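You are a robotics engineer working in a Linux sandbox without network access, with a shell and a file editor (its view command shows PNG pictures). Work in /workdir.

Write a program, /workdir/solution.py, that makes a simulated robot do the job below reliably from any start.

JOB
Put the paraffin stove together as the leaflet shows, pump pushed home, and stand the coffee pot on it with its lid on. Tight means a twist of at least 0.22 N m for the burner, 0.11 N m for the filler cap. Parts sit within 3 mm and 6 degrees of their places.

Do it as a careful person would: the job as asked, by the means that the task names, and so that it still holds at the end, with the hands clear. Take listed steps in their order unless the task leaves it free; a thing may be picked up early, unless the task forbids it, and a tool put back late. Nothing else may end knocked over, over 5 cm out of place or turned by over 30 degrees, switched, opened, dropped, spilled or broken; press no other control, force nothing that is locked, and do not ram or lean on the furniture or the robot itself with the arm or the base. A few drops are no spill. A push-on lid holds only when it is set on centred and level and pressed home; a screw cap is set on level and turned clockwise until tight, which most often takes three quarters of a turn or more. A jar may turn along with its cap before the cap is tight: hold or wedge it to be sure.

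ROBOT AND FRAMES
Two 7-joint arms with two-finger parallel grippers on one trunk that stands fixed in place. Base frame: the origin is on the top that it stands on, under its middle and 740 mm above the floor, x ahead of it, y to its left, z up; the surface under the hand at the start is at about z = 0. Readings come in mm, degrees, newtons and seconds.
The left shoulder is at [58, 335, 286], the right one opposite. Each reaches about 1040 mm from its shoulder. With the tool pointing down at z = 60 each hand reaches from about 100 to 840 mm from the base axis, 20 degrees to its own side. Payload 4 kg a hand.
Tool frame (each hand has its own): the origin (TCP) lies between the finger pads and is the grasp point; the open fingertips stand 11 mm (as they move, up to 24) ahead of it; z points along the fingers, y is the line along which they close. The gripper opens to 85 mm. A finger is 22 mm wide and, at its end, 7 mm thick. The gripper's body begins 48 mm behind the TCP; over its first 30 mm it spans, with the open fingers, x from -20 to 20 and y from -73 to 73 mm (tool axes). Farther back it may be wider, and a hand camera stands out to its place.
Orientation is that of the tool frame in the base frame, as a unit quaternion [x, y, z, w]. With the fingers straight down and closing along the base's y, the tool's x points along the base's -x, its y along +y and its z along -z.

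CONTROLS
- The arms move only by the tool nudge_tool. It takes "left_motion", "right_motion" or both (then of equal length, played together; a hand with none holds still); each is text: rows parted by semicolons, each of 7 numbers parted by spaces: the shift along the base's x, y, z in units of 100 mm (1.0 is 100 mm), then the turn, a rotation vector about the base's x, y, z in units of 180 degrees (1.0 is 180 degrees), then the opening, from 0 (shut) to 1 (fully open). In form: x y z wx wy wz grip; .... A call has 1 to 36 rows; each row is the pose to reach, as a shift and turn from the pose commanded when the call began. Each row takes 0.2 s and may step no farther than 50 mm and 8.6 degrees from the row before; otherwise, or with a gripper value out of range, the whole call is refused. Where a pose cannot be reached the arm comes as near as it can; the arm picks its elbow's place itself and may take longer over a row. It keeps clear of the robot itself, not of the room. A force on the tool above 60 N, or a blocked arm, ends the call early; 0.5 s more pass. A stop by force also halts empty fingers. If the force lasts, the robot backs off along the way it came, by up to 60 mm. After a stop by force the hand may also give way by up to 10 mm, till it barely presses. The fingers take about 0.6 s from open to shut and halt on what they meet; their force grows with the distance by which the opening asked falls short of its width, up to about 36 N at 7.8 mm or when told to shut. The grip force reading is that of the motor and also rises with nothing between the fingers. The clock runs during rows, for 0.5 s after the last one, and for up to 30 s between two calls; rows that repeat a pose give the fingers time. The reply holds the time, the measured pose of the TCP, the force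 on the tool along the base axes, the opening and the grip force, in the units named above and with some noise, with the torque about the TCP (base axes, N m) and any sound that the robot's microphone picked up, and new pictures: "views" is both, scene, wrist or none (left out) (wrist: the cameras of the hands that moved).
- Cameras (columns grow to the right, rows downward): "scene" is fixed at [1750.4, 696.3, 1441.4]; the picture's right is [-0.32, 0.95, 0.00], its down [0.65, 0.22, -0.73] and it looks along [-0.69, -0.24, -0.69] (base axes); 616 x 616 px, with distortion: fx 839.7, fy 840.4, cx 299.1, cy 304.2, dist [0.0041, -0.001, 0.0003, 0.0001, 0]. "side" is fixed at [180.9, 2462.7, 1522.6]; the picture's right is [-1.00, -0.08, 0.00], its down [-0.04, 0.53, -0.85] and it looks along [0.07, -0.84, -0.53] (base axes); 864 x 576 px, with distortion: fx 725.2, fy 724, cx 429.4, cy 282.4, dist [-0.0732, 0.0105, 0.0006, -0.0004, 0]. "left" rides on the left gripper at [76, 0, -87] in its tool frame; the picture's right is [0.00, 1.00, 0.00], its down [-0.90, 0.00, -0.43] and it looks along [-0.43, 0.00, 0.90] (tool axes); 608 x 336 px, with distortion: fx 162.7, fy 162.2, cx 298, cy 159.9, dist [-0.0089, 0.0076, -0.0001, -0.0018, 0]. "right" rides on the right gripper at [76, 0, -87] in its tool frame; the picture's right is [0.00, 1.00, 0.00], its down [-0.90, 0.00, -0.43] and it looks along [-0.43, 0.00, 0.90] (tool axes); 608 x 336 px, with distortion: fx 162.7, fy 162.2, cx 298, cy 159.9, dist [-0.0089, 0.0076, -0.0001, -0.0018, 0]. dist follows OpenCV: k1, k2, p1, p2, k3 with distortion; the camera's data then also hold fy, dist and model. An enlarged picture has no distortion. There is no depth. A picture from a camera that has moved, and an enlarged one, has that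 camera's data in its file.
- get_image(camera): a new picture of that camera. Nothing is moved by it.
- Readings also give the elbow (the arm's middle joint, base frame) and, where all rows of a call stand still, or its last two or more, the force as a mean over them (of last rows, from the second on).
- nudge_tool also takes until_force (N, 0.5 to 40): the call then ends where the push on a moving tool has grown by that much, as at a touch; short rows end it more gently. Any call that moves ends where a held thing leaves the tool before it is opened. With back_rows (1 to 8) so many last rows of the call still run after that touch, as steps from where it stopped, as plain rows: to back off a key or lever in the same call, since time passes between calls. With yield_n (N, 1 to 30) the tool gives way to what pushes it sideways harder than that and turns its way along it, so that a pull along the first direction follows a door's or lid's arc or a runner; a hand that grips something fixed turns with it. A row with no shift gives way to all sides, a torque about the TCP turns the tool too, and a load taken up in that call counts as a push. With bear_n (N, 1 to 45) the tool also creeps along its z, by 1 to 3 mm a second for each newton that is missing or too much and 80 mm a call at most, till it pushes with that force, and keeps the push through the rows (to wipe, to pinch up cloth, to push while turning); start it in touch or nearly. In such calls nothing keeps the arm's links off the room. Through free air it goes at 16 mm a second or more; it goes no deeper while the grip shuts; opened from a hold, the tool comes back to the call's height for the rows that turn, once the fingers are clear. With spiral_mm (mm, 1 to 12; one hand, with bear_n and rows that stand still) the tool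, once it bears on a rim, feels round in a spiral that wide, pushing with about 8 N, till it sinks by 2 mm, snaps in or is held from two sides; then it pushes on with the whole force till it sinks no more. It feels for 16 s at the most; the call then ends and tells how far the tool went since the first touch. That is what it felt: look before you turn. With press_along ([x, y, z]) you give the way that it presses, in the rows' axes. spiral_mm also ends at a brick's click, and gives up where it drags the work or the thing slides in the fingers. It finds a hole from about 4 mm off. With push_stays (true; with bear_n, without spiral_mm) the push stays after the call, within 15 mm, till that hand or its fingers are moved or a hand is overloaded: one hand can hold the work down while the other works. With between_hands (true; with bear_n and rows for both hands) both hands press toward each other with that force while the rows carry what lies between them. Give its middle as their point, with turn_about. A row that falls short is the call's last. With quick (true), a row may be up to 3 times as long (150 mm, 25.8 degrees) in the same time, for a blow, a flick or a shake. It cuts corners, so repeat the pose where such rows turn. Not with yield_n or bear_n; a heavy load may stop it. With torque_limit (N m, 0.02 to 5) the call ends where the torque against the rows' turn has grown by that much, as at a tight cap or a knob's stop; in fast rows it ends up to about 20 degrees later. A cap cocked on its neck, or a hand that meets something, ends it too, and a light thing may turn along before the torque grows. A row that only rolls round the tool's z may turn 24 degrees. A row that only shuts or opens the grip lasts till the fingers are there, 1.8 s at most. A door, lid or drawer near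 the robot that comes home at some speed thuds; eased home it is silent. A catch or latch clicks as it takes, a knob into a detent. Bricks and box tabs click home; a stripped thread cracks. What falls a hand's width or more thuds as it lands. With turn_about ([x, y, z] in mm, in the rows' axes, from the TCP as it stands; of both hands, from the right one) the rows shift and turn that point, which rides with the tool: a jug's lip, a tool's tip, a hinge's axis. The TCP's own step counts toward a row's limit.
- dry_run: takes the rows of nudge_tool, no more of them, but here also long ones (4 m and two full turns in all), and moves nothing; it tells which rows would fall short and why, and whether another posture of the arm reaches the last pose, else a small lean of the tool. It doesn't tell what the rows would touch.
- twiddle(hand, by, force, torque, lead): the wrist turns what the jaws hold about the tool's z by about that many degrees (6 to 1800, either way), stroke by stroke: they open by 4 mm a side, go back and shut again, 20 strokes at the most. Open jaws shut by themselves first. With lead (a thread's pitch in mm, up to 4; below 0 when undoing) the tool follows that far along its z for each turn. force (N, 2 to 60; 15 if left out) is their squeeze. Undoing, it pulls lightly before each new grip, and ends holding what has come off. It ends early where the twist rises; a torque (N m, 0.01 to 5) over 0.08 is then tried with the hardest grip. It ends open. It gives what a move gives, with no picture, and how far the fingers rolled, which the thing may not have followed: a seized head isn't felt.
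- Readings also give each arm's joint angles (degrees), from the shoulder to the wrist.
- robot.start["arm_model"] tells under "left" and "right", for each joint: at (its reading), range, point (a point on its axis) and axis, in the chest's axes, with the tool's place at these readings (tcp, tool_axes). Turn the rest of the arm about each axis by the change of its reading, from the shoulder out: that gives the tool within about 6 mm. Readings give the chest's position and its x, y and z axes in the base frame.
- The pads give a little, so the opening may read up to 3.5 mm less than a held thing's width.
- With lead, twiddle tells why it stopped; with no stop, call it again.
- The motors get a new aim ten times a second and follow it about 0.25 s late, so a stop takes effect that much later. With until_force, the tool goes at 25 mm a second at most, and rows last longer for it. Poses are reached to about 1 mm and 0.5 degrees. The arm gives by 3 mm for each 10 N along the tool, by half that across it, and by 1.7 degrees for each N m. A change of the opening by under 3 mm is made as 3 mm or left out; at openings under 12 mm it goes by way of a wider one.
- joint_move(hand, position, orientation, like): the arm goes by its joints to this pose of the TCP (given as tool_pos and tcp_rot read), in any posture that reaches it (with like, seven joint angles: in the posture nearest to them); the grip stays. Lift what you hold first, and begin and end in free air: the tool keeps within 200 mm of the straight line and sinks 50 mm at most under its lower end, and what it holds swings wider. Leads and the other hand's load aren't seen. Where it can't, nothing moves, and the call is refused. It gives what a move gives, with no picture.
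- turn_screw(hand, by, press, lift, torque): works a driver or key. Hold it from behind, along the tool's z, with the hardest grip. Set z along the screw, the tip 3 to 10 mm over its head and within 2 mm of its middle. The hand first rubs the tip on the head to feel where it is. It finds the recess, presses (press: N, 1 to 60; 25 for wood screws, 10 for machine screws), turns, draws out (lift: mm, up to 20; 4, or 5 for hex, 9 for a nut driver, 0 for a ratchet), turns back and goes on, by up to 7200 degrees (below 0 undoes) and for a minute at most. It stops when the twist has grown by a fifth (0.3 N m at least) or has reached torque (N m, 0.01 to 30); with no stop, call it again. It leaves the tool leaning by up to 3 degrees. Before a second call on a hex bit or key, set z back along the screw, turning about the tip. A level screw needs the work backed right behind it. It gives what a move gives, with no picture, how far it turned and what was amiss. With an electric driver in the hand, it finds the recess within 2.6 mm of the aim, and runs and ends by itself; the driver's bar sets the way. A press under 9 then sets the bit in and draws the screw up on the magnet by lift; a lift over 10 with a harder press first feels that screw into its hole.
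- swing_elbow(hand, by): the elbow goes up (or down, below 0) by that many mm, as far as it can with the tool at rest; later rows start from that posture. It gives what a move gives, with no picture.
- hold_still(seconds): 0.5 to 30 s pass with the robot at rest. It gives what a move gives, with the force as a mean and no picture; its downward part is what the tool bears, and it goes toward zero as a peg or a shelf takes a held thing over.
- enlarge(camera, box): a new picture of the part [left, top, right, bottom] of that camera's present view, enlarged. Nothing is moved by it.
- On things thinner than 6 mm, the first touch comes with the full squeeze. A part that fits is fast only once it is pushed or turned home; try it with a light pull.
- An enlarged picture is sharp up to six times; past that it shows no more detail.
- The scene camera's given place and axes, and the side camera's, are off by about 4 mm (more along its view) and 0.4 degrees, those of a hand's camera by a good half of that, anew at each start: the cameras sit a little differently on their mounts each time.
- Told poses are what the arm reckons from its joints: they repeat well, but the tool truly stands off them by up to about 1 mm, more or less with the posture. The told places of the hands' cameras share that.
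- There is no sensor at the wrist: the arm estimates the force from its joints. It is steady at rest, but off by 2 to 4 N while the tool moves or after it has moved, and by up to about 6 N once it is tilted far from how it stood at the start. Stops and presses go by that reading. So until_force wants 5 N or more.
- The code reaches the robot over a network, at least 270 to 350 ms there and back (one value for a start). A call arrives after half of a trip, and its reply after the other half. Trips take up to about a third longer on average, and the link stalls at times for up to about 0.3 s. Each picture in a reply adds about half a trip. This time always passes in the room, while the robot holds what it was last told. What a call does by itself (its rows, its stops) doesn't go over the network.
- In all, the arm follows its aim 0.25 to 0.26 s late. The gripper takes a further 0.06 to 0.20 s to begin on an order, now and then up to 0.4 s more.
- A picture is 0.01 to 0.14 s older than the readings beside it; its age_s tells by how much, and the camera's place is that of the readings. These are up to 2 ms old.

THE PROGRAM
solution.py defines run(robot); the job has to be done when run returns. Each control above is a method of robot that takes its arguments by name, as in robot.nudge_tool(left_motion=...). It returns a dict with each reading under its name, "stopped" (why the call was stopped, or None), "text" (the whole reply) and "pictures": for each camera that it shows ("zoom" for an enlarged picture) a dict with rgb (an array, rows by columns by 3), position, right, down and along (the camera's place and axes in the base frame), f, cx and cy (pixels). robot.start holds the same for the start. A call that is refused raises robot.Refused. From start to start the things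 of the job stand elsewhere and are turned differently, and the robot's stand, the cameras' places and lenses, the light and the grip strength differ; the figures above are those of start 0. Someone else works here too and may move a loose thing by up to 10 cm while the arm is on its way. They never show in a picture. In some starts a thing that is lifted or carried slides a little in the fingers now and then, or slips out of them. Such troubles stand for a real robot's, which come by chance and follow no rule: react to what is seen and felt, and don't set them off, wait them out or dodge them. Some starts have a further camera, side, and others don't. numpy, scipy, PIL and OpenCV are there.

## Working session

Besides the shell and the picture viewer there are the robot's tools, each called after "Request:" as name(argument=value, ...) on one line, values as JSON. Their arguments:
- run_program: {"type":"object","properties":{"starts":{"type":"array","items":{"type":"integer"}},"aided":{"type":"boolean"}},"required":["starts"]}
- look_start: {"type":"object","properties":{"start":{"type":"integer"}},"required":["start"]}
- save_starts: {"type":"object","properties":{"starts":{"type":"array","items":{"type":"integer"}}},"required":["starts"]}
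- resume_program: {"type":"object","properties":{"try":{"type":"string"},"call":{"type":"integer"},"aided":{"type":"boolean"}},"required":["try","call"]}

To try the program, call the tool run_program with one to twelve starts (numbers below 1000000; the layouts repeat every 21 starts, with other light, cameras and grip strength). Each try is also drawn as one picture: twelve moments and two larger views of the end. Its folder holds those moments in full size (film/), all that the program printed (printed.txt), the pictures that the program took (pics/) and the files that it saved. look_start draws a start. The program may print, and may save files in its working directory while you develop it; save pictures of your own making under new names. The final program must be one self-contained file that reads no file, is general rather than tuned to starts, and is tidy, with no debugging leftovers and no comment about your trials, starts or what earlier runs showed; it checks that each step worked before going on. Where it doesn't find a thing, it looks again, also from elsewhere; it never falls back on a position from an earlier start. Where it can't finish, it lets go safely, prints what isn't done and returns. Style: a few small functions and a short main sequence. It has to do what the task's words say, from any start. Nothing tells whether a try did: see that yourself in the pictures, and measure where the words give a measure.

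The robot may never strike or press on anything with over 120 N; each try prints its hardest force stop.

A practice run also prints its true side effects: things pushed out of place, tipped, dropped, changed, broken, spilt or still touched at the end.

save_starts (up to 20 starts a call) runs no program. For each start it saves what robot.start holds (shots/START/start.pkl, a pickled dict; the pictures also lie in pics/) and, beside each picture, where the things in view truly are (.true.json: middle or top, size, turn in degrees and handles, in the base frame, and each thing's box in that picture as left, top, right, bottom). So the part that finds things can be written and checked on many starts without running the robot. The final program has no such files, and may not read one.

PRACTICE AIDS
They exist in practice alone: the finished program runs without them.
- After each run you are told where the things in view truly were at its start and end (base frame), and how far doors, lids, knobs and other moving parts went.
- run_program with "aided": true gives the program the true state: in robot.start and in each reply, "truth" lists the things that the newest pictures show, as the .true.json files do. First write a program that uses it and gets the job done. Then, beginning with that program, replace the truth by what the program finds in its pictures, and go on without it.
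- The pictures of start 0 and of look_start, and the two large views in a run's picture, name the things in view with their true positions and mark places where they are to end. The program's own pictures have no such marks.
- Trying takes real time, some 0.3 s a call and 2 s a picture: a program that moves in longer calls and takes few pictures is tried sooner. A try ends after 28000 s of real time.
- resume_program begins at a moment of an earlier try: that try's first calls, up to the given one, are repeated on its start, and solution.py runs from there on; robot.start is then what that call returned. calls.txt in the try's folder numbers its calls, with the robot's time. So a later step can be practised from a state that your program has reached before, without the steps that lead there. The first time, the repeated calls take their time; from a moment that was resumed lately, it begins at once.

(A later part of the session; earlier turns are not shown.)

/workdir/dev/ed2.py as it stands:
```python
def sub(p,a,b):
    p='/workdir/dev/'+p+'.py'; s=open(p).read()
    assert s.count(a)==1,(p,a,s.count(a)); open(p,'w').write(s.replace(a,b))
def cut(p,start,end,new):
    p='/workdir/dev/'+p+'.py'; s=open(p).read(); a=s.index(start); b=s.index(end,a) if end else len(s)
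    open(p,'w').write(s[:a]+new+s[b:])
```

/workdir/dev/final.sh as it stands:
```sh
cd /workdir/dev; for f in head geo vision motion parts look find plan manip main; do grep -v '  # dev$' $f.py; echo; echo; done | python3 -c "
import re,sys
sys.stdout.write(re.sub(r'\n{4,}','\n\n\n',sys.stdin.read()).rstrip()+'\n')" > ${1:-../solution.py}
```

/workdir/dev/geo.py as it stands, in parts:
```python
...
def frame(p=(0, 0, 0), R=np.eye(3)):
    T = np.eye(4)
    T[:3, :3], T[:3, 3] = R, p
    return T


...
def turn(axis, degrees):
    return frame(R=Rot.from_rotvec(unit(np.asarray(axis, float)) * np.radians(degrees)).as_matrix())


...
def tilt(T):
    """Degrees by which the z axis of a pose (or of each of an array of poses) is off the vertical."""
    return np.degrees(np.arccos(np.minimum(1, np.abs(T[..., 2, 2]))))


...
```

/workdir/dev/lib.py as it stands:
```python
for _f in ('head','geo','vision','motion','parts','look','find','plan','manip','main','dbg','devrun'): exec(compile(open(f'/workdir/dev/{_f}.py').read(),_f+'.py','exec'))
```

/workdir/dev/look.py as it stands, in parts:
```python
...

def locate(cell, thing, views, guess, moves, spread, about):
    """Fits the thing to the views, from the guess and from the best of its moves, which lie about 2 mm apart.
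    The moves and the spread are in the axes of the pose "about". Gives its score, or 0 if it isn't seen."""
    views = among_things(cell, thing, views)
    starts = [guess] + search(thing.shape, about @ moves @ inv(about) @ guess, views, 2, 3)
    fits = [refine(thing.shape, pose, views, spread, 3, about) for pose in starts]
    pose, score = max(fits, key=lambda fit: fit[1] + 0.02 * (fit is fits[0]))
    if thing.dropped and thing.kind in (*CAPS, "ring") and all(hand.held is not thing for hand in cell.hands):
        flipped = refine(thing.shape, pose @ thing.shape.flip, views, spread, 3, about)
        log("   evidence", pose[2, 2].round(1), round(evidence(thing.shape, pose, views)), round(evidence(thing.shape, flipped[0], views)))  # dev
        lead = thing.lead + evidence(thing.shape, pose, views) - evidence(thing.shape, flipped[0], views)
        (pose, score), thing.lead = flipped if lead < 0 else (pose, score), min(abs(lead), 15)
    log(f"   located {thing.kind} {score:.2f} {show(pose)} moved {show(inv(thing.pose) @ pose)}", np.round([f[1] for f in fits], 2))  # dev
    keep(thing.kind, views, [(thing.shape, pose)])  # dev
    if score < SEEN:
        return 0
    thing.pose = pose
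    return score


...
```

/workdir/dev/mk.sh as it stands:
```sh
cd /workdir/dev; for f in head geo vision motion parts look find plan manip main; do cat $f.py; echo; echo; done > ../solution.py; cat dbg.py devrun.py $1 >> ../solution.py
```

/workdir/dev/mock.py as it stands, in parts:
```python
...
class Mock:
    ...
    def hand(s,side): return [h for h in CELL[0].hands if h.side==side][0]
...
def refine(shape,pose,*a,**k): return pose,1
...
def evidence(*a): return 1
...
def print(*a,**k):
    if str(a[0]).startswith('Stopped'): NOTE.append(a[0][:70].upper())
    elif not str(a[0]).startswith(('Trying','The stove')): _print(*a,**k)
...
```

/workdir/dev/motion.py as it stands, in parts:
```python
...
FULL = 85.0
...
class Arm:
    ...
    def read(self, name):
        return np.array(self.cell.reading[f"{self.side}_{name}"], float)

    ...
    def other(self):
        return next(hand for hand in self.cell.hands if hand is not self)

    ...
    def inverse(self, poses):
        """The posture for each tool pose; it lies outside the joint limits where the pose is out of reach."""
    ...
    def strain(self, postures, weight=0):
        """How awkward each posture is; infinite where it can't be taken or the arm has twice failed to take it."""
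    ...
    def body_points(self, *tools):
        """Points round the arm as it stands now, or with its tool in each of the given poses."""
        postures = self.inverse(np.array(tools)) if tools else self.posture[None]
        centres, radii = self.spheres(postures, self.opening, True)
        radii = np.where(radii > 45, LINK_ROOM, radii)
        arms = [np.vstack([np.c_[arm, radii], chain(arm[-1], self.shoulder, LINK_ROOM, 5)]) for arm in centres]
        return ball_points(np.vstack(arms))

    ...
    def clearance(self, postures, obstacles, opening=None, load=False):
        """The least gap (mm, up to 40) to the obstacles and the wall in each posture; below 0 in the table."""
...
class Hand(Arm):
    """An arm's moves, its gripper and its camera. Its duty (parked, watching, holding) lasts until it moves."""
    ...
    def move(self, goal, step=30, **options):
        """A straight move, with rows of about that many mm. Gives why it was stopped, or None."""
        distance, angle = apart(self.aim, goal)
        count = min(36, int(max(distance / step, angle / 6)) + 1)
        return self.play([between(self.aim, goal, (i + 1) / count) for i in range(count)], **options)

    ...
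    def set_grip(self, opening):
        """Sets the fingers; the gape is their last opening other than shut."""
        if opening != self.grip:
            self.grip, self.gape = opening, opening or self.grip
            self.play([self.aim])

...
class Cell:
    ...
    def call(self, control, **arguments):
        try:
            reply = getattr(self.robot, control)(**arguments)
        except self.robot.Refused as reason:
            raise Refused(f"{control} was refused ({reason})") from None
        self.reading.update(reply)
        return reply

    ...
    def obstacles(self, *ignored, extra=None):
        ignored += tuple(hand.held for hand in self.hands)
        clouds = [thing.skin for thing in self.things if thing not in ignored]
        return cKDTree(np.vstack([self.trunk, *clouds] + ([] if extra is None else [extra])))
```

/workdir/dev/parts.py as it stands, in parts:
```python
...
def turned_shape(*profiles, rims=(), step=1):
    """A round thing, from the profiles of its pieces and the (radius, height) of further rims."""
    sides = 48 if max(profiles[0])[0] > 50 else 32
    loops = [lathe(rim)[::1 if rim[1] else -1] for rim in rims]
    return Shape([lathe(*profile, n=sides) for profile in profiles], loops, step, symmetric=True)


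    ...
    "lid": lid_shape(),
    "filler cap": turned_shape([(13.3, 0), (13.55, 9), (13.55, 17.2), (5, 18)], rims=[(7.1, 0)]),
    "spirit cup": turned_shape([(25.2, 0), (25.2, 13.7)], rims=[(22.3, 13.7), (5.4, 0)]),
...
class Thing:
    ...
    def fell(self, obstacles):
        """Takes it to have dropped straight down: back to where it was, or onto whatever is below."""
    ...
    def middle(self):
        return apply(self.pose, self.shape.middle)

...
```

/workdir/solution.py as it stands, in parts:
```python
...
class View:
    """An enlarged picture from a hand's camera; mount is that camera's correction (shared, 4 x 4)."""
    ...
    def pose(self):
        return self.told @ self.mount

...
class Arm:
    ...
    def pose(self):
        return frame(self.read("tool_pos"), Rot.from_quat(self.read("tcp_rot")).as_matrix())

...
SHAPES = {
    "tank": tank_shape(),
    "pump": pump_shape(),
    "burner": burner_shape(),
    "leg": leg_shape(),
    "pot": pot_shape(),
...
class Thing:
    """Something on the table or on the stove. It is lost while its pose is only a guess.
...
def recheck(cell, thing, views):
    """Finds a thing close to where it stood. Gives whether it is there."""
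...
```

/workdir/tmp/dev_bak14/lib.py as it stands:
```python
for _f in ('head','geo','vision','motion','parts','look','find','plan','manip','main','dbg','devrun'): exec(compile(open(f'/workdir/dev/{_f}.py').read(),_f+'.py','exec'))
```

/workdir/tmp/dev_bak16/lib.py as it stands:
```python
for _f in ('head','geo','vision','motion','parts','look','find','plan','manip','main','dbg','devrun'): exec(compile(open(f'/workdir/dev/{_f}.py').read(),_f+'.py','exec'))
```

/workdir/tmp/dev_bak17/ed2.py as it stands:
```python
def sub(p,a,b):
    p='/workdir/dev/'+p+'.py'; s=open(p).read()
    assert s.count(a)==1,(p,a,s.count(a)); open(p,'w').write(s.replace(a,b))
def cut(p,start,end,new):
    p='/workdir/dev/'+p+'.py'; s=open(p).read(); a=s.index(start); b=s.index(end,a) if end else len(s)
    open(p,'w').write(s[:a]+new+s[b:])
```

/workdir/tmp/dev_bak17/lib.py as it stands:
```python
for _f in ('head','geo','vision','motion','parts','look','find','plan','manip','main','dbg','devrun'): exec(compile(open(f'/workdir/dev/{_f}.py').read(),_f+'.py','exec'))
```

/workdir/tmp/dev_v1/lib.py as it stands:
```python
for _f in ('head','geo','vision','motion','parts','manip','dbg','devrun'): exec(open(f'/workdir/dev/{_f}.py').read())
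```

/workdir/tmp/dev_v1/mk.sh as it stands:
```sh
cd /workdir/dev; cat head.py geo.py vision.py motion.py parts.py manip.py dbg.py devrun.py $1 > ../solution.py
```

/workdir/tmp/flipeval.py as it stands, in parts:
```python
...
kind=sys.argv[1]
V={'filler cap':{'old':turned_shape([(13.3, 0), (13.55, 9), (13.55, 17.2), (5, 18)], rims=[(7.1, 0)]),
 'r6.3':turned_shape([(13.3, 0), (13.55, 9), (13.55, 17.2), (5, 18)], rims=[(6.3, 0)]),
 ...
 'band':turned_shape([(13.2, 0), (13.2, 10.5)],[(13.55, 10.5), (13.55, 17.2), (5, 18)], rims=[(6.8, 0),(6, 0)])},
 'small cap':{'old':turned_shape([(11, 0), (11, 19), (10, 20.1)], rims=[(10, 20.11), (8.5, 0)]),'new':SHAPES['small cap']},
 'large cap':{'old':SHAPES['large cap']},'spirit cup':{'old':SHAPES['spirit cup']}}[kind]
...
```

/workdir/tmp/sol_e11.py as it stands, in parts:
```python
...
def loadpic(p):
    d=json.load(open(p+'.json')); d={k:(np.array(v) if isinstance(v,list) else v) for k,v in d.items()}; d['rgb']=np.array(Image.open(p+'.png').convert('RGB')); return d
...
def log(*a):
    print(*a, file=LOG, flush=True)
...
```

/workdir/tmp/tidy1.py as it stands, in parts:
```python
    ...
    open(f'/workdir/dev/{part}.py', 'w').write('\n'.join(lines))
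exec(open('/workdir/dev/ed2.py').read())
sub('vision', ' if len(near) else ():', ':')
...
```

```bash
cd /workdir; python3 - <<'EOF'
s=open('tmp/flipeval.py').read()
a=s.index("V={'filler cap':"); b=s.index(" 'small cap':{")
s=s[:a]+"""F=lambda *r:turned_shape([(13.3, 0), (13.55, 9), (13.55, 17.2), (5, 18)], rims=[(x,0) for x in r])
V={'filler cap':{str(r):F(*r) for r in [(6.8,6),(7.1,6),(7.1,6.3),(7,5.8),(7,6.7,6)]},
"""+s[b:]
open('tmp/flipeval2.py','w').write(s)
EOF
OMP_NUM_THREADS=1 python3 tmp/flipeval2.py "filler cap" | grep -E "^(226|273|208|212 21|210 24)"; OMP_NUM_THREADS=1 python3 tmp/flipeval.py "large cap" | awk '{print $1,$2,$3,$4,$6,$7}' | tr '\n' ';'; echo; OMP_NUM_THREADS=1 python3 tmp/flipeval.py "spirit cup" | awk '{print $1,$2,$3,$4,$6,$7}' | tr '\n' ';'
```

```text
208 21 3 +0 (6.8, 6) 0.54  +15  +15 | (7.1, 6) 0.54  +15  +15 | (7.1, 6.3) 0.54  +16  +16 | (7, 5.8) 0.54  +15  +15 | (7, 6.7, 6) 0.54  +21  +21
208 22 1 +0 (6.8, 6) 0.56   +6   +6 | (7.1, 6) 0.56   +6   +6 | (7.1, 6.3) 0.56   +6   +6 | (7, 5.8) 0.56   +6   +6 | (7, 6.7, 6) 0.56   +8   +8
208 23 1 +0 (6.8, 6) 0.51   +4   +5 | (7.1, 6) 0.51   +4   +4 | (7.1, 6.3) 0.51   +4   +5 | (7, 5.8) 0.51   +4   +4 | (7, 6.7, 6) 0.51   +5   +6
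210 24 1 +1 (6.8, 6) 0.47   +8   +8 | (7.1, 6) 0.47   +9   +9 | (7.1, 6.3) 0.47   +9   +9 | (7, 5.8) 0.47   +8   +8 | (7, 6.7, 6) 0.47  +10  +10
212 21 3 +1 (6.8, 6) 0.62  +12  +12 | (7.1, 6) 0.62  +12  +13 | (7.1, 6.3) 0.62  +12  +12 | (7, 5.8) 0.62  +12  +13 | (7, 6.7, 6) 0.62  +15  +16
226 34 3 -1 (6.8, 6) 0.64   +7   +6 | (7.1, 6) 0.64   +9   +9 | (7.1, 6.3) 0.63   +8   +8 | (7, 5.8) 0.65  +11  +11 | (7, 6.7, 6) 0.64  +23  +23
226 35 1 -1 (6.8, 6) 0.57   +8   +9 | (7.1, 6) 0.59  +11  +11 | (7.1, 6.3) 0.59  +11  +12 | (7, 5.8) 0.58   +9   +9 | (7, 6.7, 6) 0.59  +18  +19
226 36 1 -1 (6.8, 6) 0.57   +9  +10 | (7.1, 6) 0.59  +12  +13 | (7.1, 6.3) 0.58  +12  +12 | (7, 5.8) 0.58  +11  +12 | (7, 6.7, 6) 0.59  +19  +20
226 37 1 -1 (6.8, 6) 0.55   +8  +10 | (7.1, 6) 0.56  +11  +12 | (7.1, 6.3) 0.56  +11  +11 | (7, 5.8) 0.56  +10  +12 | (7, 6.7, 6) 0.57  +18  +19
273 28 3 -1 (6.8, 6) 0.63  +10  +10 | (7.1, 6) 0.63  +10  +10 | (7.1, 6.3) 0.62  +11  +11 | (7, 5.8) 0.63   +9   +9 | (7, 6.7, 6) 0.62  +29  +29
273 29 1 -1 (6.8, 6) 0.64   +7  +10 | (7.1, 6) 0.65   +9  +11 | (7.1, 6.3) 0.64   +8  +11 | (7, 5.8) 0.65  +10  +12 | (7, 6.7, 6) 0.65  +17  +20
273 30 1 -1 (6.8, 6) 0.64   +7   +9 | (7.1, 6) 0.65   +8  +10 | (7.1, 6.3) 0.65   +8  +11 | (7, 5.8) 0.65   +9  +11 | (7, 6.7, 6) 0.66  +16  +20
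273 31 3 -1 (6.8, 6) 0.64  +18  +18 | (7.1, 6) 0.63  +17  +18 | (7.1, 6.3) 0.63  +20  +20 | (7, 5.8) 0.64  +19  +19 | (7, 6.7, 6) 0.63  +40  +40
273 32 1 -1 (6.8, 6) 0.64   +9  +10 | (7.1, 6) 0.65  +10  +11 | (7.1, 6.3) 0.64  +10  +11 | (7, 5.8) 0.65  +10  +11 | (7, 6.7, 6) 0.64  +17  +18
273 33 1 -1 (6.8, 6) 0.64   +8   +9 | (7.1, 6) 0.65  +10  +11 | (7.1, 6.3) 0.64   +9  +10 | (7, 5.8) 0.66  +10  +11 | (7, 6.7, 6) 0.65  +18  +19
273 34 1 -1 (6.8, 6) 0.65   +7   +9 | (7.1, 6) 0.65   +8  +10 | (7.1, 6.3) 0.66   +9  +11 | (7, 5.8) 0.66   +9  +11 | (7, 6.7, 6) 0.67  +17  +20
273 37 1 +1 (6.8, 6) 0.67  +14  +14 | (7.1, 6) 0.67  +14  +15 | (7.1, 6.3) 0.67  +14  +15 | (7, 5.8) 0.67  +14  +15 | (7, 6.7, 6) 0.67  +17  +18
273 38 1 +1 (6.8, 6) 0.67  +14  +15 | (7.1, 6) 0.67  +15  +15 | (7.1, 6.3) 0.67  +15  +16 | (7, 5.8) 0.67  +14  +15 | (7, 6.7, 6) 0.67  +18  +19
206 71 3 +1 0.69 +247;206 72 1 +1 0.72 +68;206 73 1 +1 0.73 +70;208 73 3 +1 0.53 +161;208 74 1 +1 0.57 +59;208 75 1 +1 0.59 +58;210 78 3 +1 0.51 +147;210 79 1 +1 0.55 +47;210 80 1 +1 0.56 +51;211 81 3 +1 0.57 +150;211 82 1 +1 0.53 +34;211 83 1 +1 0.51 +31;215 73 3 +1 0.56 +166;215 74 1 +1 0.55 +63;215 75 1 +1 0.50 +54;217 78 3 +1 0.59 +149;217 79 1 +1 0.58 +47;217 80 1 +1 0.60 +51;219 64 3 +0 0.46 +67;219 66 3 +0 0.53 +55;219 67 1 +0 0.67 +38;219 68 1 -0 0.65 +33;223 80 1 -1 0.56 +50;223 81 1 -1 0.57 +50;282 65 3 +1 0.68 +265;282 66 1 +1 0.73 +75;282 67 1 +1 0.74 +74;298 79 3 +1 0.68 +230;298 80 1 +1 0.72 +80;298 81 1 +1 0.73 +79;302 78 3 +1 0.62 +201;302 79 1 +1 0.62 +58;302 80 1 +1 0.63 +57;
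217 30 3 +1 0.53 +47;217 31 1 +1 0.72 +34;217 32 1 +1 0.74 +38;259 44 3 +1 0.64 +62;259 45 1 +1 0.73 +36;259 46 1 +1 0.73 +40;294 40 3 +1 0.64 +73;294 41 1 +1 0.74 +41;294 42 1 +1 0.76 +43;302 47 3 +1 0.55 +43;302 48 1 +1 0.71 +33;302 49 1 +1 0.72 +35;
```

```bash
cd /workdir; python3 - <<'EOF'
exec(open('dev/ed2.py').read())
sub('parts','''    "filler cap": turned_shape([(13.3, 0), (13.55, 9), (13.55, 17.2), (5, 18)], rims=[(7.1, 0)]),''',
'''    "filler cap": turned_shape([(13.3, 0), (13.55, 9), (13.55, 17.2), (5, 18)], rims=[(7, 0), (6.7, 0), (6, 0)]),''')
cut('look','''        flipped = refine(thing.shape, pose @ thing.shape.flip, views, spread, 3, about)''','''    log(f"   located {thing.kind}''',
'''        pose, score = right_way_round(thing, (pose, score), views, spread, about)
''')
sub('look','''def locate(cell,''','''def right_way_round(thing, fit, views, spread, about):
    """The fit or that of the thing turned over, whichever these views and the earlier ones speak for."""
    over = refine(thing.shape, fit[0] @ thing.shape.flip, views, spread, 3, about)
    back = refine(thing.shape, over[0] @ thing.shape.flip, views, spread, 3, about)
    fit = back if back[1] > fit[1] + 0.02 else fit
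    lead = thing.lead + evidence(thing.shape, fit[0], views) - evidence(thing.shape, over[0], views)
    log("   evidence", fit[0][2, 2].round(1), round(evidence(thing.shape, fit[0], views)), round(evidence(thing.shape, over[0], views)), round(lead))  # dev
    thing.lead = min(abs(lead), 8)
    return over if lead < 0 else fit


def locate(cell,''')
EOF
sed -n 16,48p dev/look.py | cut -c1-140; grep -n "begin(\|log(" dev/main.py | cut -c1-200
cat > dev/e14.py <<'EOF'
# experiment: the whole job, with parts let fall on purpose to practise the recoveries
ARMED, RNG = {}, [None]
_swing, _run = Hand.swing, run
def drop(hand):
    thing = hand.held; ARMED.pop(thing.kind); rng = RNG[0]
    a = rng.uniform(0, 2 * np.pi); about = frame(thing.middle)
    for f in (1, 0.6, 0.3):
        goal = about @ turn((np.cos(a), np.sin(a), 0), f * rng.uniform(10, 55)) @ inv(about) @ hand.aim
        q = hand.inverse(goal[None])
        if np.isfinite(hand.strain(q)[0]) and np.abs(q[0] - hand.posture).max() < 70 and hand.clearance(q, hand.cell.obstacles(extra=hand.other.body_points()), load=True)[0] > 15:
            hand.move(goal); break
    log('>>>> DROP', thing.kind, 'from', thing.middle.round(), 'tilt', tilt(thing.pose).round())
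    hand.held = None; hand.set_grip(min(FULL, hand.opening + 14)); hand.cell.call('hold_still', seconds=1.5); hand.set_grip(0)
    raise thing.fell(hand.cell.obstacles(thing))
def swing(hand, start, goal, splits=3):
    if hand.held and hand.held.kind in ARMED:
        f = ARMED[hand.held.kind]
        if f > 0: _swing(hand, start, start + f * (goal - start))
        drop(hand)
    return _swing(hand, start, goal, splits)
Hand.swing = swing
def run(robot):
    rng = RNG[0] = np.random.default_rng(int(abs(sum(robot.start['right_tool_pos'])) * 10))
    kinds = ['filler cap', 'spirit cup', 'burner', 'small cap', 'large cap', 'leg', 'ring', 'lid', 'pump']
    p = np.array([3, 3, 2, 3, 2, 3, 1.5, 2, 1]);
    for kind in rng.choice(kinds, 4, replace=False, p=p / p.sum()):
        ARMED[str(kind)] = rng.uniform(0.3, 1) * (rng.uniform() < 0.5)
    print('armed', {k: round(v, 1) for k, v in ARMED.items()})
    _run(robot)
EOF
```

```text
def right_way_round(thing, fit, views, spread, about):
    """The fit or that of the thing turned over, whichever these views and the earlier ones speak for."""
    over = refine(thing.shape, fit[0] @ thing.shape.flip, views, spread, 3, about)
    back = refine(thing.shape, over[0] @ thing.shape.flip, views, spread, 3, about)
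    fit = back if back[1] > fit[1] + 0.02 else fit
    lead = thing.lead + evidence(thing.shape, fit[0], views) - evidence(thing.shape, over[0], views)
    log("   evidence", fit[0][2, 2].round(1), round(evidence(thing.shape, fit[0], views)), round(evidence(thing.shape, over[0], views)), rou
    thing.lead = min(abs(lead), 8)
    return over if lead < 0 else fit


def locate(cell, thing, views, guess, moves, spread, about):
    """Fits the thing to the views, from the guess and from the best of its moves, which lie about 2 mm apart.
    The moves and the spread are in the axes of the pose "about". Gives its score, or 0 if it isn't seen."""
    views = among_things(cell, thing, views)
    starts = [guess] + search(thing.shape, about @ moves @ inv(about) @ guess, views, 2, 3)
    fits = [refine(thing.shape, pose, views, spread, 3, about) for pose in starts]
    pose, score = max(fits, key=lambda fit: fit[1] + 0.02 * (fit is fits[0]))
    if thing.dropped and thing.kind in (*CAPS, "ring") and all(hand.held is not thing for hand in cell.hands):
        pose, score = right_way_round(thing, (pose, score), views, spread, about)
    log(f"   located {thing.kind} {score:.2f} {show(pose)} moved {show(inv(thing.pose) @ pose)}", np.round([f[1] for f in fits], 2))  # dev
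    keep(thing.kind, views, [(thing.shape, pose)])  # dev
    if score < SEEN:
        return 0
    thing.pose = pose
    return score


def recheck(cell, thing, views):
    """Finds a thing close to where it stood. Gives whether it is there."""
    upright = tilt(thing.pose) < 1
68:    log("###### review")  # dev
102:        log("######", step.kind)  # dev
117:            log("!!!! FAILED", trouble)  # dev
132:    robot = begin(robot)  # dev
143:    log("cpu", round(time.process_time() - robot.t0))  # dev
```

```bash
cd /workdir; cat > tmp/flip2.py <<'EOF'
exec(open('/workdir/dev/lib.py').read())
LOG=sys.stdout
def keep(*a): pass
d='runs/039_start320/pics/'
class C: hands=[]; things=[]
t=Thing('small cap',frame((121.9,205.2,11),Rot.from_matrix([[-.98,0,.21],[.21,0,.98],[0,1,0]]).as_matrix())@SHAPES['small cap'].flip); t.dropped=True
for n in (483,487,491,494,497):
    print(recheck(C,t,[View(loadpic(d+f'{n}_zoom'),np.eye(4))]),t.pose[:3,2].round(2),t.lead)
EOF
OMP_NUM_THREADS=1 python3 tmp/flip2.py | cut -c1-150; sh dev/mk.sh e14.py; python3 -m py_compile solution.py && echo ok
```

```text
   evidence -0.0 19 63 -43
   located small cap 0.66 [122.47 204.45  10.14] ypr [168.88  -0.04  89.32] moved [-0.72  0.86 20.71] ypr [ -0.04  -0.98 179.32] [0.38 0.38 0.32 0.24]
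True [ 0.19  0.98 -0.  ] 8
   evidence -0.0 63 23 48
   located small cap 0.66 [122.59 204.33   9.97] ypr [168.78  -5.6   91.83] moved [-0.24 -0.96 -0.1 ] ypr [-0.02 -0.07  1.82] [0.64 0.64 0.46 0.48]
True [0.19 0.98 0.  ] 8
   evidence 0.0 61 29 40
   located small cap 0.61 [122.31 204.74  10.27] ypr [169.04  -5.59  89.28] moved [ 0.28 -0.71  0.36] ypr [-0.04  0.08 -0.71] [0.61 0.61 0.59 0.44]
True [ 0.19  0.98 -0.  ] 8
   evidence -0.0 62 17 53
   located small cap 0.65 [122.35 204.15  10.72] ypr [168.82  -5.63  90.8 ] moved [-0.17 -0.21 -0.57] ypr [ 0.   -0.15  0.78] [0.65 0.65 0.52 0.5 ]
True [0.19 0.98 0.  ] 8
   evidence 0.0 57 27 37
   located small cap 0.65 [122.36 204.77  10.32] ypr [168.99  -5.62  89.37] moved [ 0.05 -0.63  0.6 ] ypr [-0.    0.1  -0.63] [0.65 0.65 0.45 0.47]
True [0.19 0.98 0.  ] 8
ok
```

Request:
run_program(starts=[337,339,341,343,345,347,352,354,355], aided=true)

```text
start 337: the program ran to its end; ended at 2621 s after 1010 calls; force stops 0; side effects: none; picture: runs/040_start337/film.png
truly, at the start (base frame, mm): stove tank middle [235.0, 149.0, 52.0], turned 179.0 degrees; pump plunger middle [219.0, -72.0, 20.0], turned -16.0 degrees; spirit cup middle [355.0, -134.0, 7.0], turned 160.0 degrees; small burner cap middle [292.0, -38.0, 10.0], turned 137.0 degrees; large burner cap middle [481.0, 29.0, 14.0], turned 154.0 degrees; stove leg middle [466.0, 297.0, 99.0], turned -167.0 degrees; stove leg middle [455.0, 346.0, 99.0], turned -167.0 degrees; stove leg middle [443.0, 394.0, 99.0], turned -167.0 degrees; pot ring middle [202.0, 508.0, 5.0], turned 1.0 degrees; copper coffee pot middle [329.0, -312.0, 46.0], turned 16.0 degrees; coffee pot lid middle [419.0, 137.0, 21.0], turned -71.0 degrees; filler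 cap middle [420.0, 543.0, 9.0], turned -49.0 degrees; burner middle [340.0, 566.0, 20.0], turned 90.0 degrees; leg stand middle [449.0, 344.0, 23.0], turned -77.0 degrees; pump rest middle [220.0, -71.0, 11.0], turned -107.0 degrees; stove leaflet middle [665.0, -41.0, 133.0], turned -89.0 degrees
truly, at the end (base frame, mm): stove tank middle [277.0, 81.0, 52.0], turned 0.0 degrees; pump plunger middle [354.0, 81.0, 38.0], turned 90.0 degrees; spirit cup middle [280.0, 81.0, 97.0], turned 131.0 degrees; small burner cap middle [280.0, 81.0, 147.0], turned -155.0 degrees; large burner cap middle [280.0, 82.0, 151.0], turned -43.0 degrees; stove leg middle [312.0, 26.0, 102.0], turned -60.0 degrees; stove leg middle [216.0, 82.0, 102.0], turned 180.0 degrees; stove leg middle [313.0, 137.0, 102.0], turned 60.0 degrees; pot ring middle [280.0, 82.0, 181.0], turned 15.0 degrees; copper coffee pot middle [280.0, 83.0, 232.0], turned 0.0 degrees; coffee pot lid middle [280.0, 82.0, 287.0], turned 140.0 degrees; filler cap middle [256.0, 35.0, 87.0], turned -153.0 degrees; burner middle [280.0, 81.0, 122.0], turned -136.0 degrees
armed {'spirit cup': 0.0, 'burner': 0.0, 'leg': 0.0, 'small cap': 1.0}
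Trying again: the spirit cup slipped out of the fingers.
Trying again: the burner slipped out of the fingers.
Trying again: the small cap slipped out of the fingers.
Trying again: neither hand can take the small cap to its place.
Trying again: the large cap slipped out of the fingers.
Trying again: the leg slipped out of the fingers.
The stove is put together and the pot stands on it with its lid on.

start 339: the program ran to its end; ended at 5807 s after 2063 calls; force stops 0; side effects: none; picture: runs/040_start339/film.png
truly, at the start (base frame, mm): stove tank middle [405.0, 116.0, 52.0], turned 56.0 degrees; pump plunger middle [571.0, 292.0, 20.0], turned 136.0 degrees; spirit cup middle [605.0, 91.0, 7.0], turned 93.0 degrees; small burner cap middle [418.0, 340.0, 10.0], turned -95.0 degrees; large burner cap middle [297.0, 333.0, 14.0], turned 124.0 degrees; stove leg middle [114.0, 182.0, 99.0], turned -38.0 degrees; stove leg middle [83.0, 143.0, 99.0], turned -38.0 degrees; stove leg middle [52.0, 104.0, 99.0], turned -38.0 degrees; pot ring middle [135.0, -187.0, 5.0], turned -132.0 degrees; copper coffee pot middle [696.0, 487.0, 46.0], turned 7.0 degrees; coffee pot lid middle [448.0, 433.0, 21.0], turned 30.0 degrees; filler cap middle [6.0, 201.0, 9.0], turned -111.0 degrees; burner middle [153.0, -5.0, 20.0], turned -77.0 degrees; stove leaflet middle [270.0, 541.0, 133.0], turned 50.0 degrees; burner peg middle [290.0, 0.0, 12.0], turned 45.0 degrees; pump rest middle [569.0, 292.0, 11.0], turned 46.0 degrees
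truly, at the end (base frame, mm): stove tank middle [416.0, 120.0, 52.0], turned 0.0 degrees; pump plunger middle [493.0, 121.0, 38.0], turned -90.0 degrees; spirit cup middle [419.0, 121.0, 97.0], turned 57.0 degrees; small burner cap middle [419.0, 121.0, 147.0], turned 78.0 degrees; large burner cap middle [419.0, 120.0, 151.0], turned -15.0 degrees; stove leg middle [115.0, 183.0, 99.0], turned -37.0 degrees; stove leg middle [85.0, 144.0, 99.0], turned -37.0 degrees; stove leg middle [32.0, 88.0, 14.0], turned -5.0 degrees; pot ring middle [135.0, -187.0, 5.0], turned -132.0 degrees; copper coffee pot middle [696.0, 487.0, 46.0], turned 7.0 degrees; coffee pot lid middle [516.0, 390.0, 21.0], turned 28.0 degrees; filler cap middle [395.0, 74.0, 87.0], turned -156.0 degrees; burner middle [419.0, 120.0, 122.0], turned 26.0 degrees
armed {'spirit cup': 0.0, 'filler cap': 0.0, 'small cap': 0.0, 'leg': 0.0}
Trying again: the filler cap slipped out of the fingers.
Trying again: the spirit cup slipped out of the fingers.
Trying again: the small cap slipped out of the fingers.
Trying again: the leg slipped out of the fingers.
Trying again: neither hand can take the leg to its place.
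Trying again: neither hand can take the leg to its place.
Trying again: the leg is not where it was.
Trying again: neither hand can take the leg to its place.
Trying again: the left hand found no clear way.
Trying again: the right hand found no clear way.
Trying again: the right hand missed the leg.
Trying again: the left hand was stopped on its way.
Trying again: the left arm found no way aside.
Trying again: neither hand can take the leg to its place.
Trying again: the left hand found no clear way.
Trying again: the left hand found no clear way.
Trying again: the left hand missed the leg.
Trying again: the right hand was stopped on its way.
Stopped: 15 tries failed. Not fitted: leg, leg, leg, ring, pot, lid.

start 341: the program ran to its end; ended at 2698 s after 1037 calls; force stops 0; side effects: none; picture: runs/040_start341/film.png
truly, at the start (base frame, mm): stove tank middle [373.0, 171.0, 52.0], turned -142.0 degrees; pump plunger middle [206.0, 34.0, 20.0], turned -63.0 degrees; spirit cup middle [426.0, 11.0, 7.0], turned 35.0 degrees; small burner cap middle [80.0, 159.0, 10.0], turned 108.0 degrees; large burner cap middle [185.0, 134.0, 14.0], turned -105.0 degrees; stove leg middle [566.0, 199.0, 99.0], turned 130.0 degrees; stove leg middle [604.0, 231.0, 99.0], turned 130.0 degrees; stove leg middle [643.0, 263.0, 99.0], turned 130.0 degrees; pot ring middle [681.0, 469.0, 5.0], turned -111.0 degrees; copper coffee pot middle [86.0, -143.0, 46.0], turned 139.0 degrees; coffee pot lid middle [238.0, -95.0, 21.0], turned 48.0 degrees; filler cap middle [546.0, 60.0, 9.0], turned 98.0 degrees; burner middle [753.0, 361.0, 20.0], turned -121.0 degrees; burner peg middle [417.0, 354.0, 12.0], turned -135.0 degrees; pump rest middle [208.0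, 34.0, 11.0], turned -154.0 degrees; stove leaflet middle [443.0, -227.0, 133.0], turned -140.0 degrees
truly, at the end (base frame, mm): stove tank middle [373.0, 172.0, 52.0], turned -142.0 degrees; pump plunger middle [312.0, 124.0, 38.0], turned -51.0 degrees; spirit cup middle [371.0, 171.0, 97.0], turned 42.0 degrees; small burner cap middle [371.0, 170.0, 147.0], turned 153.0 degrees; large burner cap middle [371.0, 170.0, 151.0], turned 128.0 degrees; stove leg middle [311.0, 194.0, 102.0], turned 158.0 degrees; stove leg middle [422.0, 209.0, 102.0], turned 38.0 degrees; stove leg middle [380.0, 106.0, 102.0], turned -82.0 degrees; pot ring middle [371.0, 168.0, 181.0], turned -149.0 degrees; copper coffee pot middle [371.0, 169.0, 232.0], turned -142.0 degrees; coffee pot lid middle [371.0, 169.0, 287.0], turned 100.0 degrees; filler cap middle [362.0, 221.0, 87.0], turned 48.0 degrees; burner middle [371.0, 170.0, 122.0], turned 126.0 degrees
armed {'burner': 0.7, 'filler cap': 0.0, 'small cap': 0.0, 'spirit cup': 0.7}
Trying again: the filler cap is not where it was.
Trying again: the filler cap slipped out of the fingers.
Trying again: the spirit cup slipped out of the fingers.
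Trying again: the left hand missed the burner.
Trying again: the burner slipped out of the fingers.
Trying again: the small cap slipped out of the fingers.
The stove is put together and the pot stands on it with its lid on.

start 343: the program ran to its end; ended at 2773 s after 1072 calls; force stops 0; side effects: none; picture: runs/040_start343/film.png
truly, at the start (base frame, mm): stove tank middle [377.0, 35.0, 52.0], turned -1.0 degrees; pump plunger middle [176.0, -182.0, 20.0], turned 31.0 degrees; spirit cup middle [202.0, -58.0, 7.0], turned 49.0 degrees; small burner cap middle [375.0, -110.0, 10.0], turned -164.0 degrees; large burner cap middle [159.0, 117.0, 14.0], turned 35.0 degrees; stove leg middle [485.0, 250.0, 99.0], turned -149.0 degrees; stove leg middle [459.0, 293.0, 99.0], turned -149.0 degrees; stove leg middle [433.0, 336.0, 99.0], turned -149.0 degrees; pot ring middle [344.0, 561.0, 5.0], turned -151.0 degrees; copper coffee pot middle [451.0, -338.0, 46.0], turned 104.0 degrees; coffee pot lid middle [488.0, -142.0, 21.0], turned 65.0 degrees; filler cap middle [219.0, 168.0, 9.0], turned 162.0 degrees; burner middle [201.0, 418.0, 20.0], turned 121.0 degrees; leg stand middle [454.0, 290.0, 23.0], turned -59.0 degrees; stove leaflet middle [684.0, -111.0, 133.0], turned -90.0 degrees; burner peg middle [245.0, 245.0, 12.0], turned -90.0 degrees
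truly, at the end (base frame, mm): stove tank middle [375.0, 34.0, 52.0], turned -1.0 degrees; small burner cap middle [377.0, 34.0, 147.0], turned -146.0 degrees; large burner cap middle [377.0, 34.0, 151.0], turned 164.0 degrees; stove leg middle [408.0, -23.0, 102.0], turned -61.0 degrees; stove leg middle [313.0, 36.0, 102.0], turned 179.0 degrees; stove leg middle [411.0, 89.0, 102.0], turned 59.0 degrees; pot ring middle [377.0, 33.0, 181.0], turned -171.0 degrees; copper coffee pot middle [377.0, 34.0, 232.0], turned -2.0 degrees; coffee pot lid middle [377.0, 34.0, 287.0], turned 175.0 degrees; filler cap middle [352.0, -11.0, 87.0], turned -120.0 degrees; burner middle [377.0, 34.0, 122.0], turned 101.0 degrees
armed {'small cap': 0.5, 'lid': 0.4, 'large cap': 0.0, 'leg': 0.0}
Trying again: the small cap slipped out of the fingers.
Trying again: the large cap slipped out of the fingers.
Trying again: the large cap doesn't sit in its place.
Trying again: the leg slipped out of the fingers.
Trying again: the ring slipped out of the fingers.
Trying again: the lid slipped out of the fingers.
Trying again: the lid slipped out of the fingers.
The stove is put together and the pot stands on it with its lid on.

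start 345: the program ran to its end; ended at 6099 s after 2313 calls; force stops 0; side effects: none; picture: runs/040_start345/film.png
truly, at the start (base frame, mm): stove tank middle [447.0, -33.0, 52.0], turned -16.0 degrees; pump plunger middle [717.0, -103.0, 20.0], turned 90.0 degrees; spirit cup middle [817.0, -153.0, 7.0], turned -34.0 degrees; small burner cap middle [613.0, -238.0, 10.0], turned 127.0 degrees; large burner cap middle [611.0, -113.0, 14.0], turned 152.0 degrees; stove leg middle [416.0, 171.0, 99.0], turned -91.0 degrees; stove leg middle [366.0, 172.0, 99.0], turned -91.0 degrees; stove leg middle [316.0, 173.0, 99.0], turned -91.0 degrees; pot ring middle [61.0, -152.0, 5.0], turned -88.0 degrees; copper coffee pot middle [872.0, 91.0, 46.0], turned 171.0 degrees; coffee pot lid middle [658.0, 106.0, 21.0], turned 14.0 degrees; filler cap middle [225.0, 8.0, 9.0], turned -127.0 degrees; burner middle [554.0, -180.0, 20.0], turned 93.0 degrees; leg stand middle [366.0, 166.0, 23.0], turned -1.0 degrees; stove leaflet middle [684.0, 294.0, 133.0], turned -1.0 degrees; burner peg middle [305.0, -105.0, 12.0], turned 0.0 degrees
truly, at the end (base frame, mm): stove tank middle [446.0, -33.0, 52.0], turned -17.0 degrees; pump plunger middle [521.0, -56.0, 38.0], turned -121.0 degrees; spirit cup middle [449.0, -34.0, 97.0], turned 70.0 degrees; small burner cap middle [449.0, -34.0, 147.0], turned -87.0 degrees; large burner cap middle [449.0, -34.0, 151.0], turned 172.0 degrees; stove leg middle [414.0, 170.0, 99.0], turned -89.0 degrees; stove leg middle [365.0, 169.0, 99.0], turned -89.0 degrees; stove leg middle [326.0, 179.0, 9.0], turned -8.0 degrees; pot ring middle [61.0, -152.0, 5.0], turned -88.0 degrees; copper coffee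 pot middle [872.0, 91.0, 46.0], turned 171.0 degrees; coffee pot lid middle [658.0, 106.0, 21.0], turned 14.0 degrees; filler cap middle [412.0, -71.0, 87.0], turned 153.0 degrees; burner middle [448.0, -34.0, 122.0], turned 104.0 degrees
armed {'leg': 0.8, 'spirit cup': 0.3, 'filler cap': 0.5, 'large cap': 0.0}
Trying again: the filler cap slipped out of the fingers.
Trying again: the filler cap slipped out of the fingers.
Trying again: the left hand didn't get where it should.
Trying again: the spirit cup slipped out of the fingers.
Trying again: the large cap slipped out of the fingers.
Trying again: the leg slipped out of the fingers.
Trying again: the right hand missed the leg.
Trying again: the right hand missed the leg.
Trying again: neither hand can take the leg to its place.
Trying again: the right hand found no clear way.
Trying again: the leg is not where it was.
Trying again: the right hand missed the leg.
Trying again: the right hand missed the leg.
Trying again: the right hand missed the leg.
Trying again: the right hand missed the leg.
Trying again: the leg is not where it was.
Trying again: the right hand missed the leg.
Trying again: the right hand missed the leg.
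Trying again: the right hand missed the leg.
Trying again: the right hand missed the leg.
Stopped: 15 tries failed. Not fitted: leg, leg, leg, ring, pot, lid.

start 347: the program ran to its end; ended at 2542 s after 976 calls; force stops 0; side effects: none; picture: runs/040_start347/film.png
truly, at the start (base frame, mm): stove tank middle [316.0, 2.0, 52.0], turned -110.0 degrees; pump plunger middle [276.0, -291.0, 20.0], turned -17.0 degrees; spirit cup middle [468.0, -157.0, 7.0], turned -98.0 degrees; small burner cap middle [468.0, -84.0, 10.0], turned -76.0 degrees; large burner cap middle [183.0, -205.0, 14.0], turned -45.0 degrees; stove leg middle [533.0, 117.0, 99.0], turned -157.0 degrees; stove leg middle [513.0, 162.0, 99.0], turned -157.0 degrees; stove leg middle [493.0, 208.0, 99.0], turned -157.0 degrees; pot ring middle [463.0, 440.0, 5.0], turned 139.0 degrees; copper coffee pot middle [312.0, -486.0, 46.0], turned -152.0 degrees; coffee pot lid middle [477.0, -260.0, 21.0], turned 94.0 degrees; filler cap middle [154.0, 103.0, 9.0], turned 3.0 degrees; burner middle [296.0, 300.0, 20.0], turned -178.0 degrees; leg stand middle [508.0, 160.0, 23.0], turned -67.0 degrees; stove leaflet middle [683.0, -245.0, 133.0], turned -93.0 degrees; burner peg middle [245.0, 145.0, 12.0], turned -90.0 degrees
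truly, at the end (base frame, mm): stove tank middle [314.0, 4.0, 52.0], turned -110.0 degrees; pump plunger middle [288.0, -69.0, 38.0], turned -19.0 degrees; spirit cup middle [314.0, 2.0, 97.0], turned -22.0 degrees; small burner cap middle [314.0, 2.0, 147.0], turned -176.0 degrees; large burner cap middle [314.0, 2.0, 151.0], turned -22.0 degrees; stove leg middle [250.0, -10.0, 102.0], turned -170.0 degrees; stove leg middle [335.0, 62.0, 102.0], turned 70.0 degrees; stove leg middle [356.0, -48.0, 102.0], turned -50.0 degrees; pot ring middle [314.0, 1.0, 181.0], turned 108.0 degrees; copper coffee pot middle [314.0, 1.0, 232.0], turned -113.0 degrees; coffee pot lid middle [314.0, 2.0, 287.0], turned -110.0 degrees; filler cap middle [278.0, 40.0, 87.0], turned 90.0 degrees; burner middle [314.0, 2.0, 122.0], turned 138.0 degrees
armed {'spirit cup': 0.0, 'small cap': 0.5, 'pump': 0.0, 'burner': 0.9}
Trying again: the pump slipped out of the fingers.
Trying again: the spirit cup slipped out of the fingers.
Trying again: the burner slipped out of the fingers.
Trying again: the small cap slipped out of the fingers.
Trying again: the small cap slipped out of the fingers.
Trying again: the leg has slid in the fingers.
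The stove is put together and the pot stands on it with its lid on.

start 352: the program ran to its end; ended at 3869 s after 1508 calls; force stops 1, the hardest at 60 N; side effects: stove leg0 is still touched; stove leg2 is still touched; picture: runs/040_start352/film.png
truly, at the start (base frame, mm): stove tank middle [310.0, 184.0, 52.0], turned -96.0 degrees; pump plunger middle [228.0, -40.0, 20.0], turned -14.0 degrees; spirit cup middle [144.0, 113.0, 7.0], turned -143.0 degrees; small burner cap middle [433.0, 29.0, 10.0], turned -103.0 degrees; large burner cap middle [459.0, 101.0, 14.0], turned 16.0 degrees; stove leg middle [427.0, 352.0, 99.0], turned 179.0 degrees; stove leg middle [427.0, 402.0, 99.0], turned 179.0 degrees; stove leg middle [428.0, 452.0, 99.0], turned 179.0 degrees; pot ring middle [307.0, 653.0, 5.0], turned -126.0 degrees; copper coffee pot middle [283.0, -310.0, 46.0], turned 162.0 degrees; coffee pot lid middle [340.0, -49.0, 21.0], turned 165.0 degrees; filler cap middle [136.0, 241.0, 9.0], turned -93.0 degrees; burner middle [329.0, 473.0, 20.0], turned -86.0 degrees; leg stand middle [421.0, 402.0, 23.0], turned -91.0 degrees; pump rest middle [229.0, -40.0, 11.0], turned -105.0 degrees; stove leaflet middle [665.0, -37.0, 133.0], turned -83.0 degrees
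truly, at the end (base frame, mm): stove tank middle [360.0, 85.0, 52.0], turned -94.0 degrees; pump plunger middle [345.0, -26.0, 34.0], turned -8.0 degrees; spirit cup middle [360.0, 82.0, 97.0], turned -120.0 degrees; small burner cap middle [360.0, 83.0, 147.0], turned 107.0 degrees; large burner cap middle [360.0, 83.0, 151.0], turned -139.0 degrees; stove leg middle [332.0, 57.0, 156.0], turned 180.0 degrees; stove leg middle [414.0, 47.0, 102.0], turned -34.0 degrees; stove leg middle [302.0, 55.0, 102.0], turned -154.0 degrees; pot ring middle [307.0, 653.0, 5.0], turned -126.0 degrees; copper coffee pot middle [283.0, -310.0, 46.0], turned 162.0 degrees; coffee pot lid middle [356.0, -66.0, 21.0], turned 153.0 degrees; filler cap middle [316.0, 110.0, 87.0], turned -98.0 degrees; burner middle [360.0, 83.0, 122.0], turned 103.0 degrees; pump rest middle [239.0, -92.0, 11.0], turned -130.0 degrees; burner peg middle [245.0, 345.0, 12.0], turned -90.0 degrees; leg stand middle [420.0, 401.0, 23.0], turned -90.0 degrees
armed {'spirit cup': 0.0, 'leg': 0.7, 'small cap': 0.5, 'filler cap': 0.0}
Trying again: the filler cap slipped out of the fingers.
Trying again: the spirit cup slipped out of the fingers.
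Trying again: the small cap slipped out of the fingers.
Trying again: the small cap has slid in the fingers.
Trying again: the small cap has slid in the fingers.
Trying again: the tank is not where it was.
Trying again: the large cap doesn't sit in its place.
Trying again: the leg slipped out of the fingers.
Trying again: the right hand found no clear way.
Trying again: the right hand found no clear way.
Trying again: the right hand found no clear way.
Trying again: the right hand found no clear way.
Trying again: the left hand was stopped on its way.
Trying again: the tank is not where it was.
Trying again: the leg didn't go in.
Trying again: the leg didn't go in.
Trying again: the leg didn't go in.
Trying again: the leg didn't go in.
Trying again: the leg didn't go in.
Trying again: the leg didn't go in.
Trying again: the leg didn't go in.
Trying again: the leg has slid in the fingers.
Trying again: the leg has slid in the fingers.
Stopped: 15 tries failed. Not fitted: leg, ring, pot, lid.

start 354: the program ran to its end; ended at 1420 s after 544 calls; force stops 0; side effects: none; picture: runs/040_start354/film.png
truly, at the start (base frame, mm): stove tank middle [348.0, 294.0, 52.0], turned 126.0 degrees; pump plunger middle [641.0, 348.0, 20.0], turned 123.0 degrees; spirit cup middle [759.0, 158.0, 7.0], turned 92.0 degrees; small burner cap middle [531.0, 225.0, 10.0], turned -53.0 degrees; large burner cap middle [450.0, 407.0, 14.0], turned 55.0 degrees; stove leg middle [198.0, 170.0, 99.0], turned -83.0 degrees; stove leg middle [148.0, 164.0, 99.0], turned -83.0 degrees; stove leg middle [99.0, 159.0, 99.0], turned -83.0 degrees; pot ring middle [232.0, -140.0, 5.0], turned 11.0 degrees; copper coffee pot middle [750.0, 597.0, 46.0], turned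 -88.0 degrees; coffee pot lid middle [504.0, 547.0, 21.0], turned 45.0 degrees; filler cap middle [273.0, 126.0, 9.0], turned 42.0 degrees; burner middle [439.0, -11.0, 20.0], turned 24.0 degrees; stove leaflet middle [336.0, 649.0, 133.0], turned 50.0 degrees; burner peg middle [361.0, 71.0, 12.0], turned 45.0 degrees; leg stand middle [149.0, 159.0, 23.0], turned 7.0 degrees
truly, at the end (base frame, mm): stove tank middle [578.0, 77.0, 52.0], turned 45.0 degrees; pump plunger middle [654.0, 548.0, 10.0], turned -83.0 degrees; spirit cup middle [759.0, 158.0, 7.0], turned 92.0 degrees; small burner cap middle [531.0, 225.0, 10.0], turned -53.0 degrees; large burner cap middle [450.0, 407.0, 14.0], turned 55.0 degrees; stove leg middle [198.0, 170.0, 99.0], turned -83.0 degrees; stove leg middle [148.0, 164.0, 99.0], turned -83.0 degrees; stove leg middle [99.0, 159.0, 99.0], turned -83.0 degrees; pot ring middle [232.0, -140.0, 5.0], turned 11.0 degrees; copper coffee pot middle [750.0, 597.0, 46.0], turned -88.0 degrees; coffee pot lid middle [504.0, 547.0, 21.0], turned 45.0 degrees; filler cap middle [273.0, 126.0, 9.0], turned 42.0 degrees; burner middle [439.0, -11.0, 20.0], turned 24.0 degrees
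armed {'small cap': 0.7, 'large cap': 0.0, 'spirit cup': 0.7, 'pump': 0.0}
Trying again: the pump slipped out of the fingers.
Trying again: the left hand missed the pump.
Trying again: the left hand missed the pump.
Trying again: the left hand missed the pump.
Trying again: the left hand missed the pump.
Trying again: the left hand missed the pump.
Trying again: the left hand missed the pump.
Trying again: the left hand missed the pump.
Trying again: the left hand missed the pump.
Trying again: the left hand missed the pump.
Trying again: the left hand missed the pump.
Trying again: the left hand missed the pump.
Trying again: the left hand missed the pump.
Trying again: the left hand missed the pump.
Trying again: the left hand missed the pump.
Stopped: 15 tries failed. Not fitted: pump, filler cap, spirit cup, burner, small cap, large cap, leg, leg, leg, ring, pot, lid.

start 355: the program ran to its end; ended at 2712 s after 1105 calls; force stops 0; side effects: none; picture: runs/040_start355/film.png
truly, at the start (base frame, mm): stove tank middle [316.0, 2.0, 52.0], turned -110.0 degrees; pump plunger middle [221.0, -217.0, 20.0], turned 28.0 degrees; spirit cup middle [504.0, -102.0, 7.0], turned -24.0 degrees; small burner cap middle [432.0, -291.0, 10.0], turned -36.0 degrees; large burner cap middle [512.0, 10.0, 14.0], turned -140.0 degrees; stove leg middle [510.0, 123.0, 99.0], turned 165.0 degrees; stove leg middle [523.0, 172.0, 99.0], turned 165.0 degrees; stove leg middle [535.0, 220.0, 99.0], turned 165.0 degrees; pot ring middle [412.0, 410.0, 5.0], turned -82.0 degrees; copper coffee pot middle [325.0, -483.0, 46.0], turned -106.0 degrees; coffee pot lid middle [388.0, -194.0, 21.0], turned 180.0 degrees; filler cap middle [283.0, 215.0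, 9.0], turned -61.0 degrees; burner middle [398.0, 323.0, 25.0], turned -150.0 degrees; leg stand middle [517.0, 173.0, 23.0], turned -105.0 degrees; stove leaflet middle [694.0, -248.0, 133.0], turned -91.0 degrees; burner peg middle [245.0, 145.0, 12.0], turned -90.0 degrees
truly, at the end (base frame, mm): stove tank middle [317.0, 3.0, 52.0], turned -111.0 degrees; pump plunger middle [289.0, -69.0, 38.0], turned -21.0 degrees; spirit cup middle [316.0, 1.0, 97.0], turned -38.0 degrees; small burner cap middle [315.0, 0.0, 147.0], turned 113.0 degrees; large burner cap middle [316.0, 0.0, 151.0], turned -97.0 degrees; stove leg middle [252.0, -10.0, 102.0], turned -171.0 degrees; stove leg middle [339.0, 61.0, 102.0], turned 69.0 degrees; stove leg middle [356.0, -49.0, 102.0], turned -51.0 degrees; pot ring middle [315.0, 2.0, 181.0], turned 30.0 degrees; copper coffee pot middle [315.0, 0.0, 232.0], turned -111.0 degrees; coffee pot lid middle [316.0, -1.0, 287.0], turned 66.0 degrees; filler cap middle [281.0, 39.0, 87.0], turned 121.0 degrees; burner middle [316.0, 0.0, 122.0], turned -132.0 degrees
armed {'leg': 0.0, 'lid': 0.0, 'small cap': 0.9, 'spirit cup': 0.0}
Trying again: the spirit cup slipped out of the fingers.
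Trying again: the spirit cup slipped out of the fingers.
Trying again: the small cap slipped out of the fingers.
Trying again: the small cap slipped out of the fingers.
Trying again: the leg slipped out of the fingers.
Trying again: the pot is not seen in the middle of its place.
Trying again: the lid slipped out of the fingers.
Trying again: the lid slipped out of the fingers.
The stove is put together and the pot stands on it with its lid on.
```

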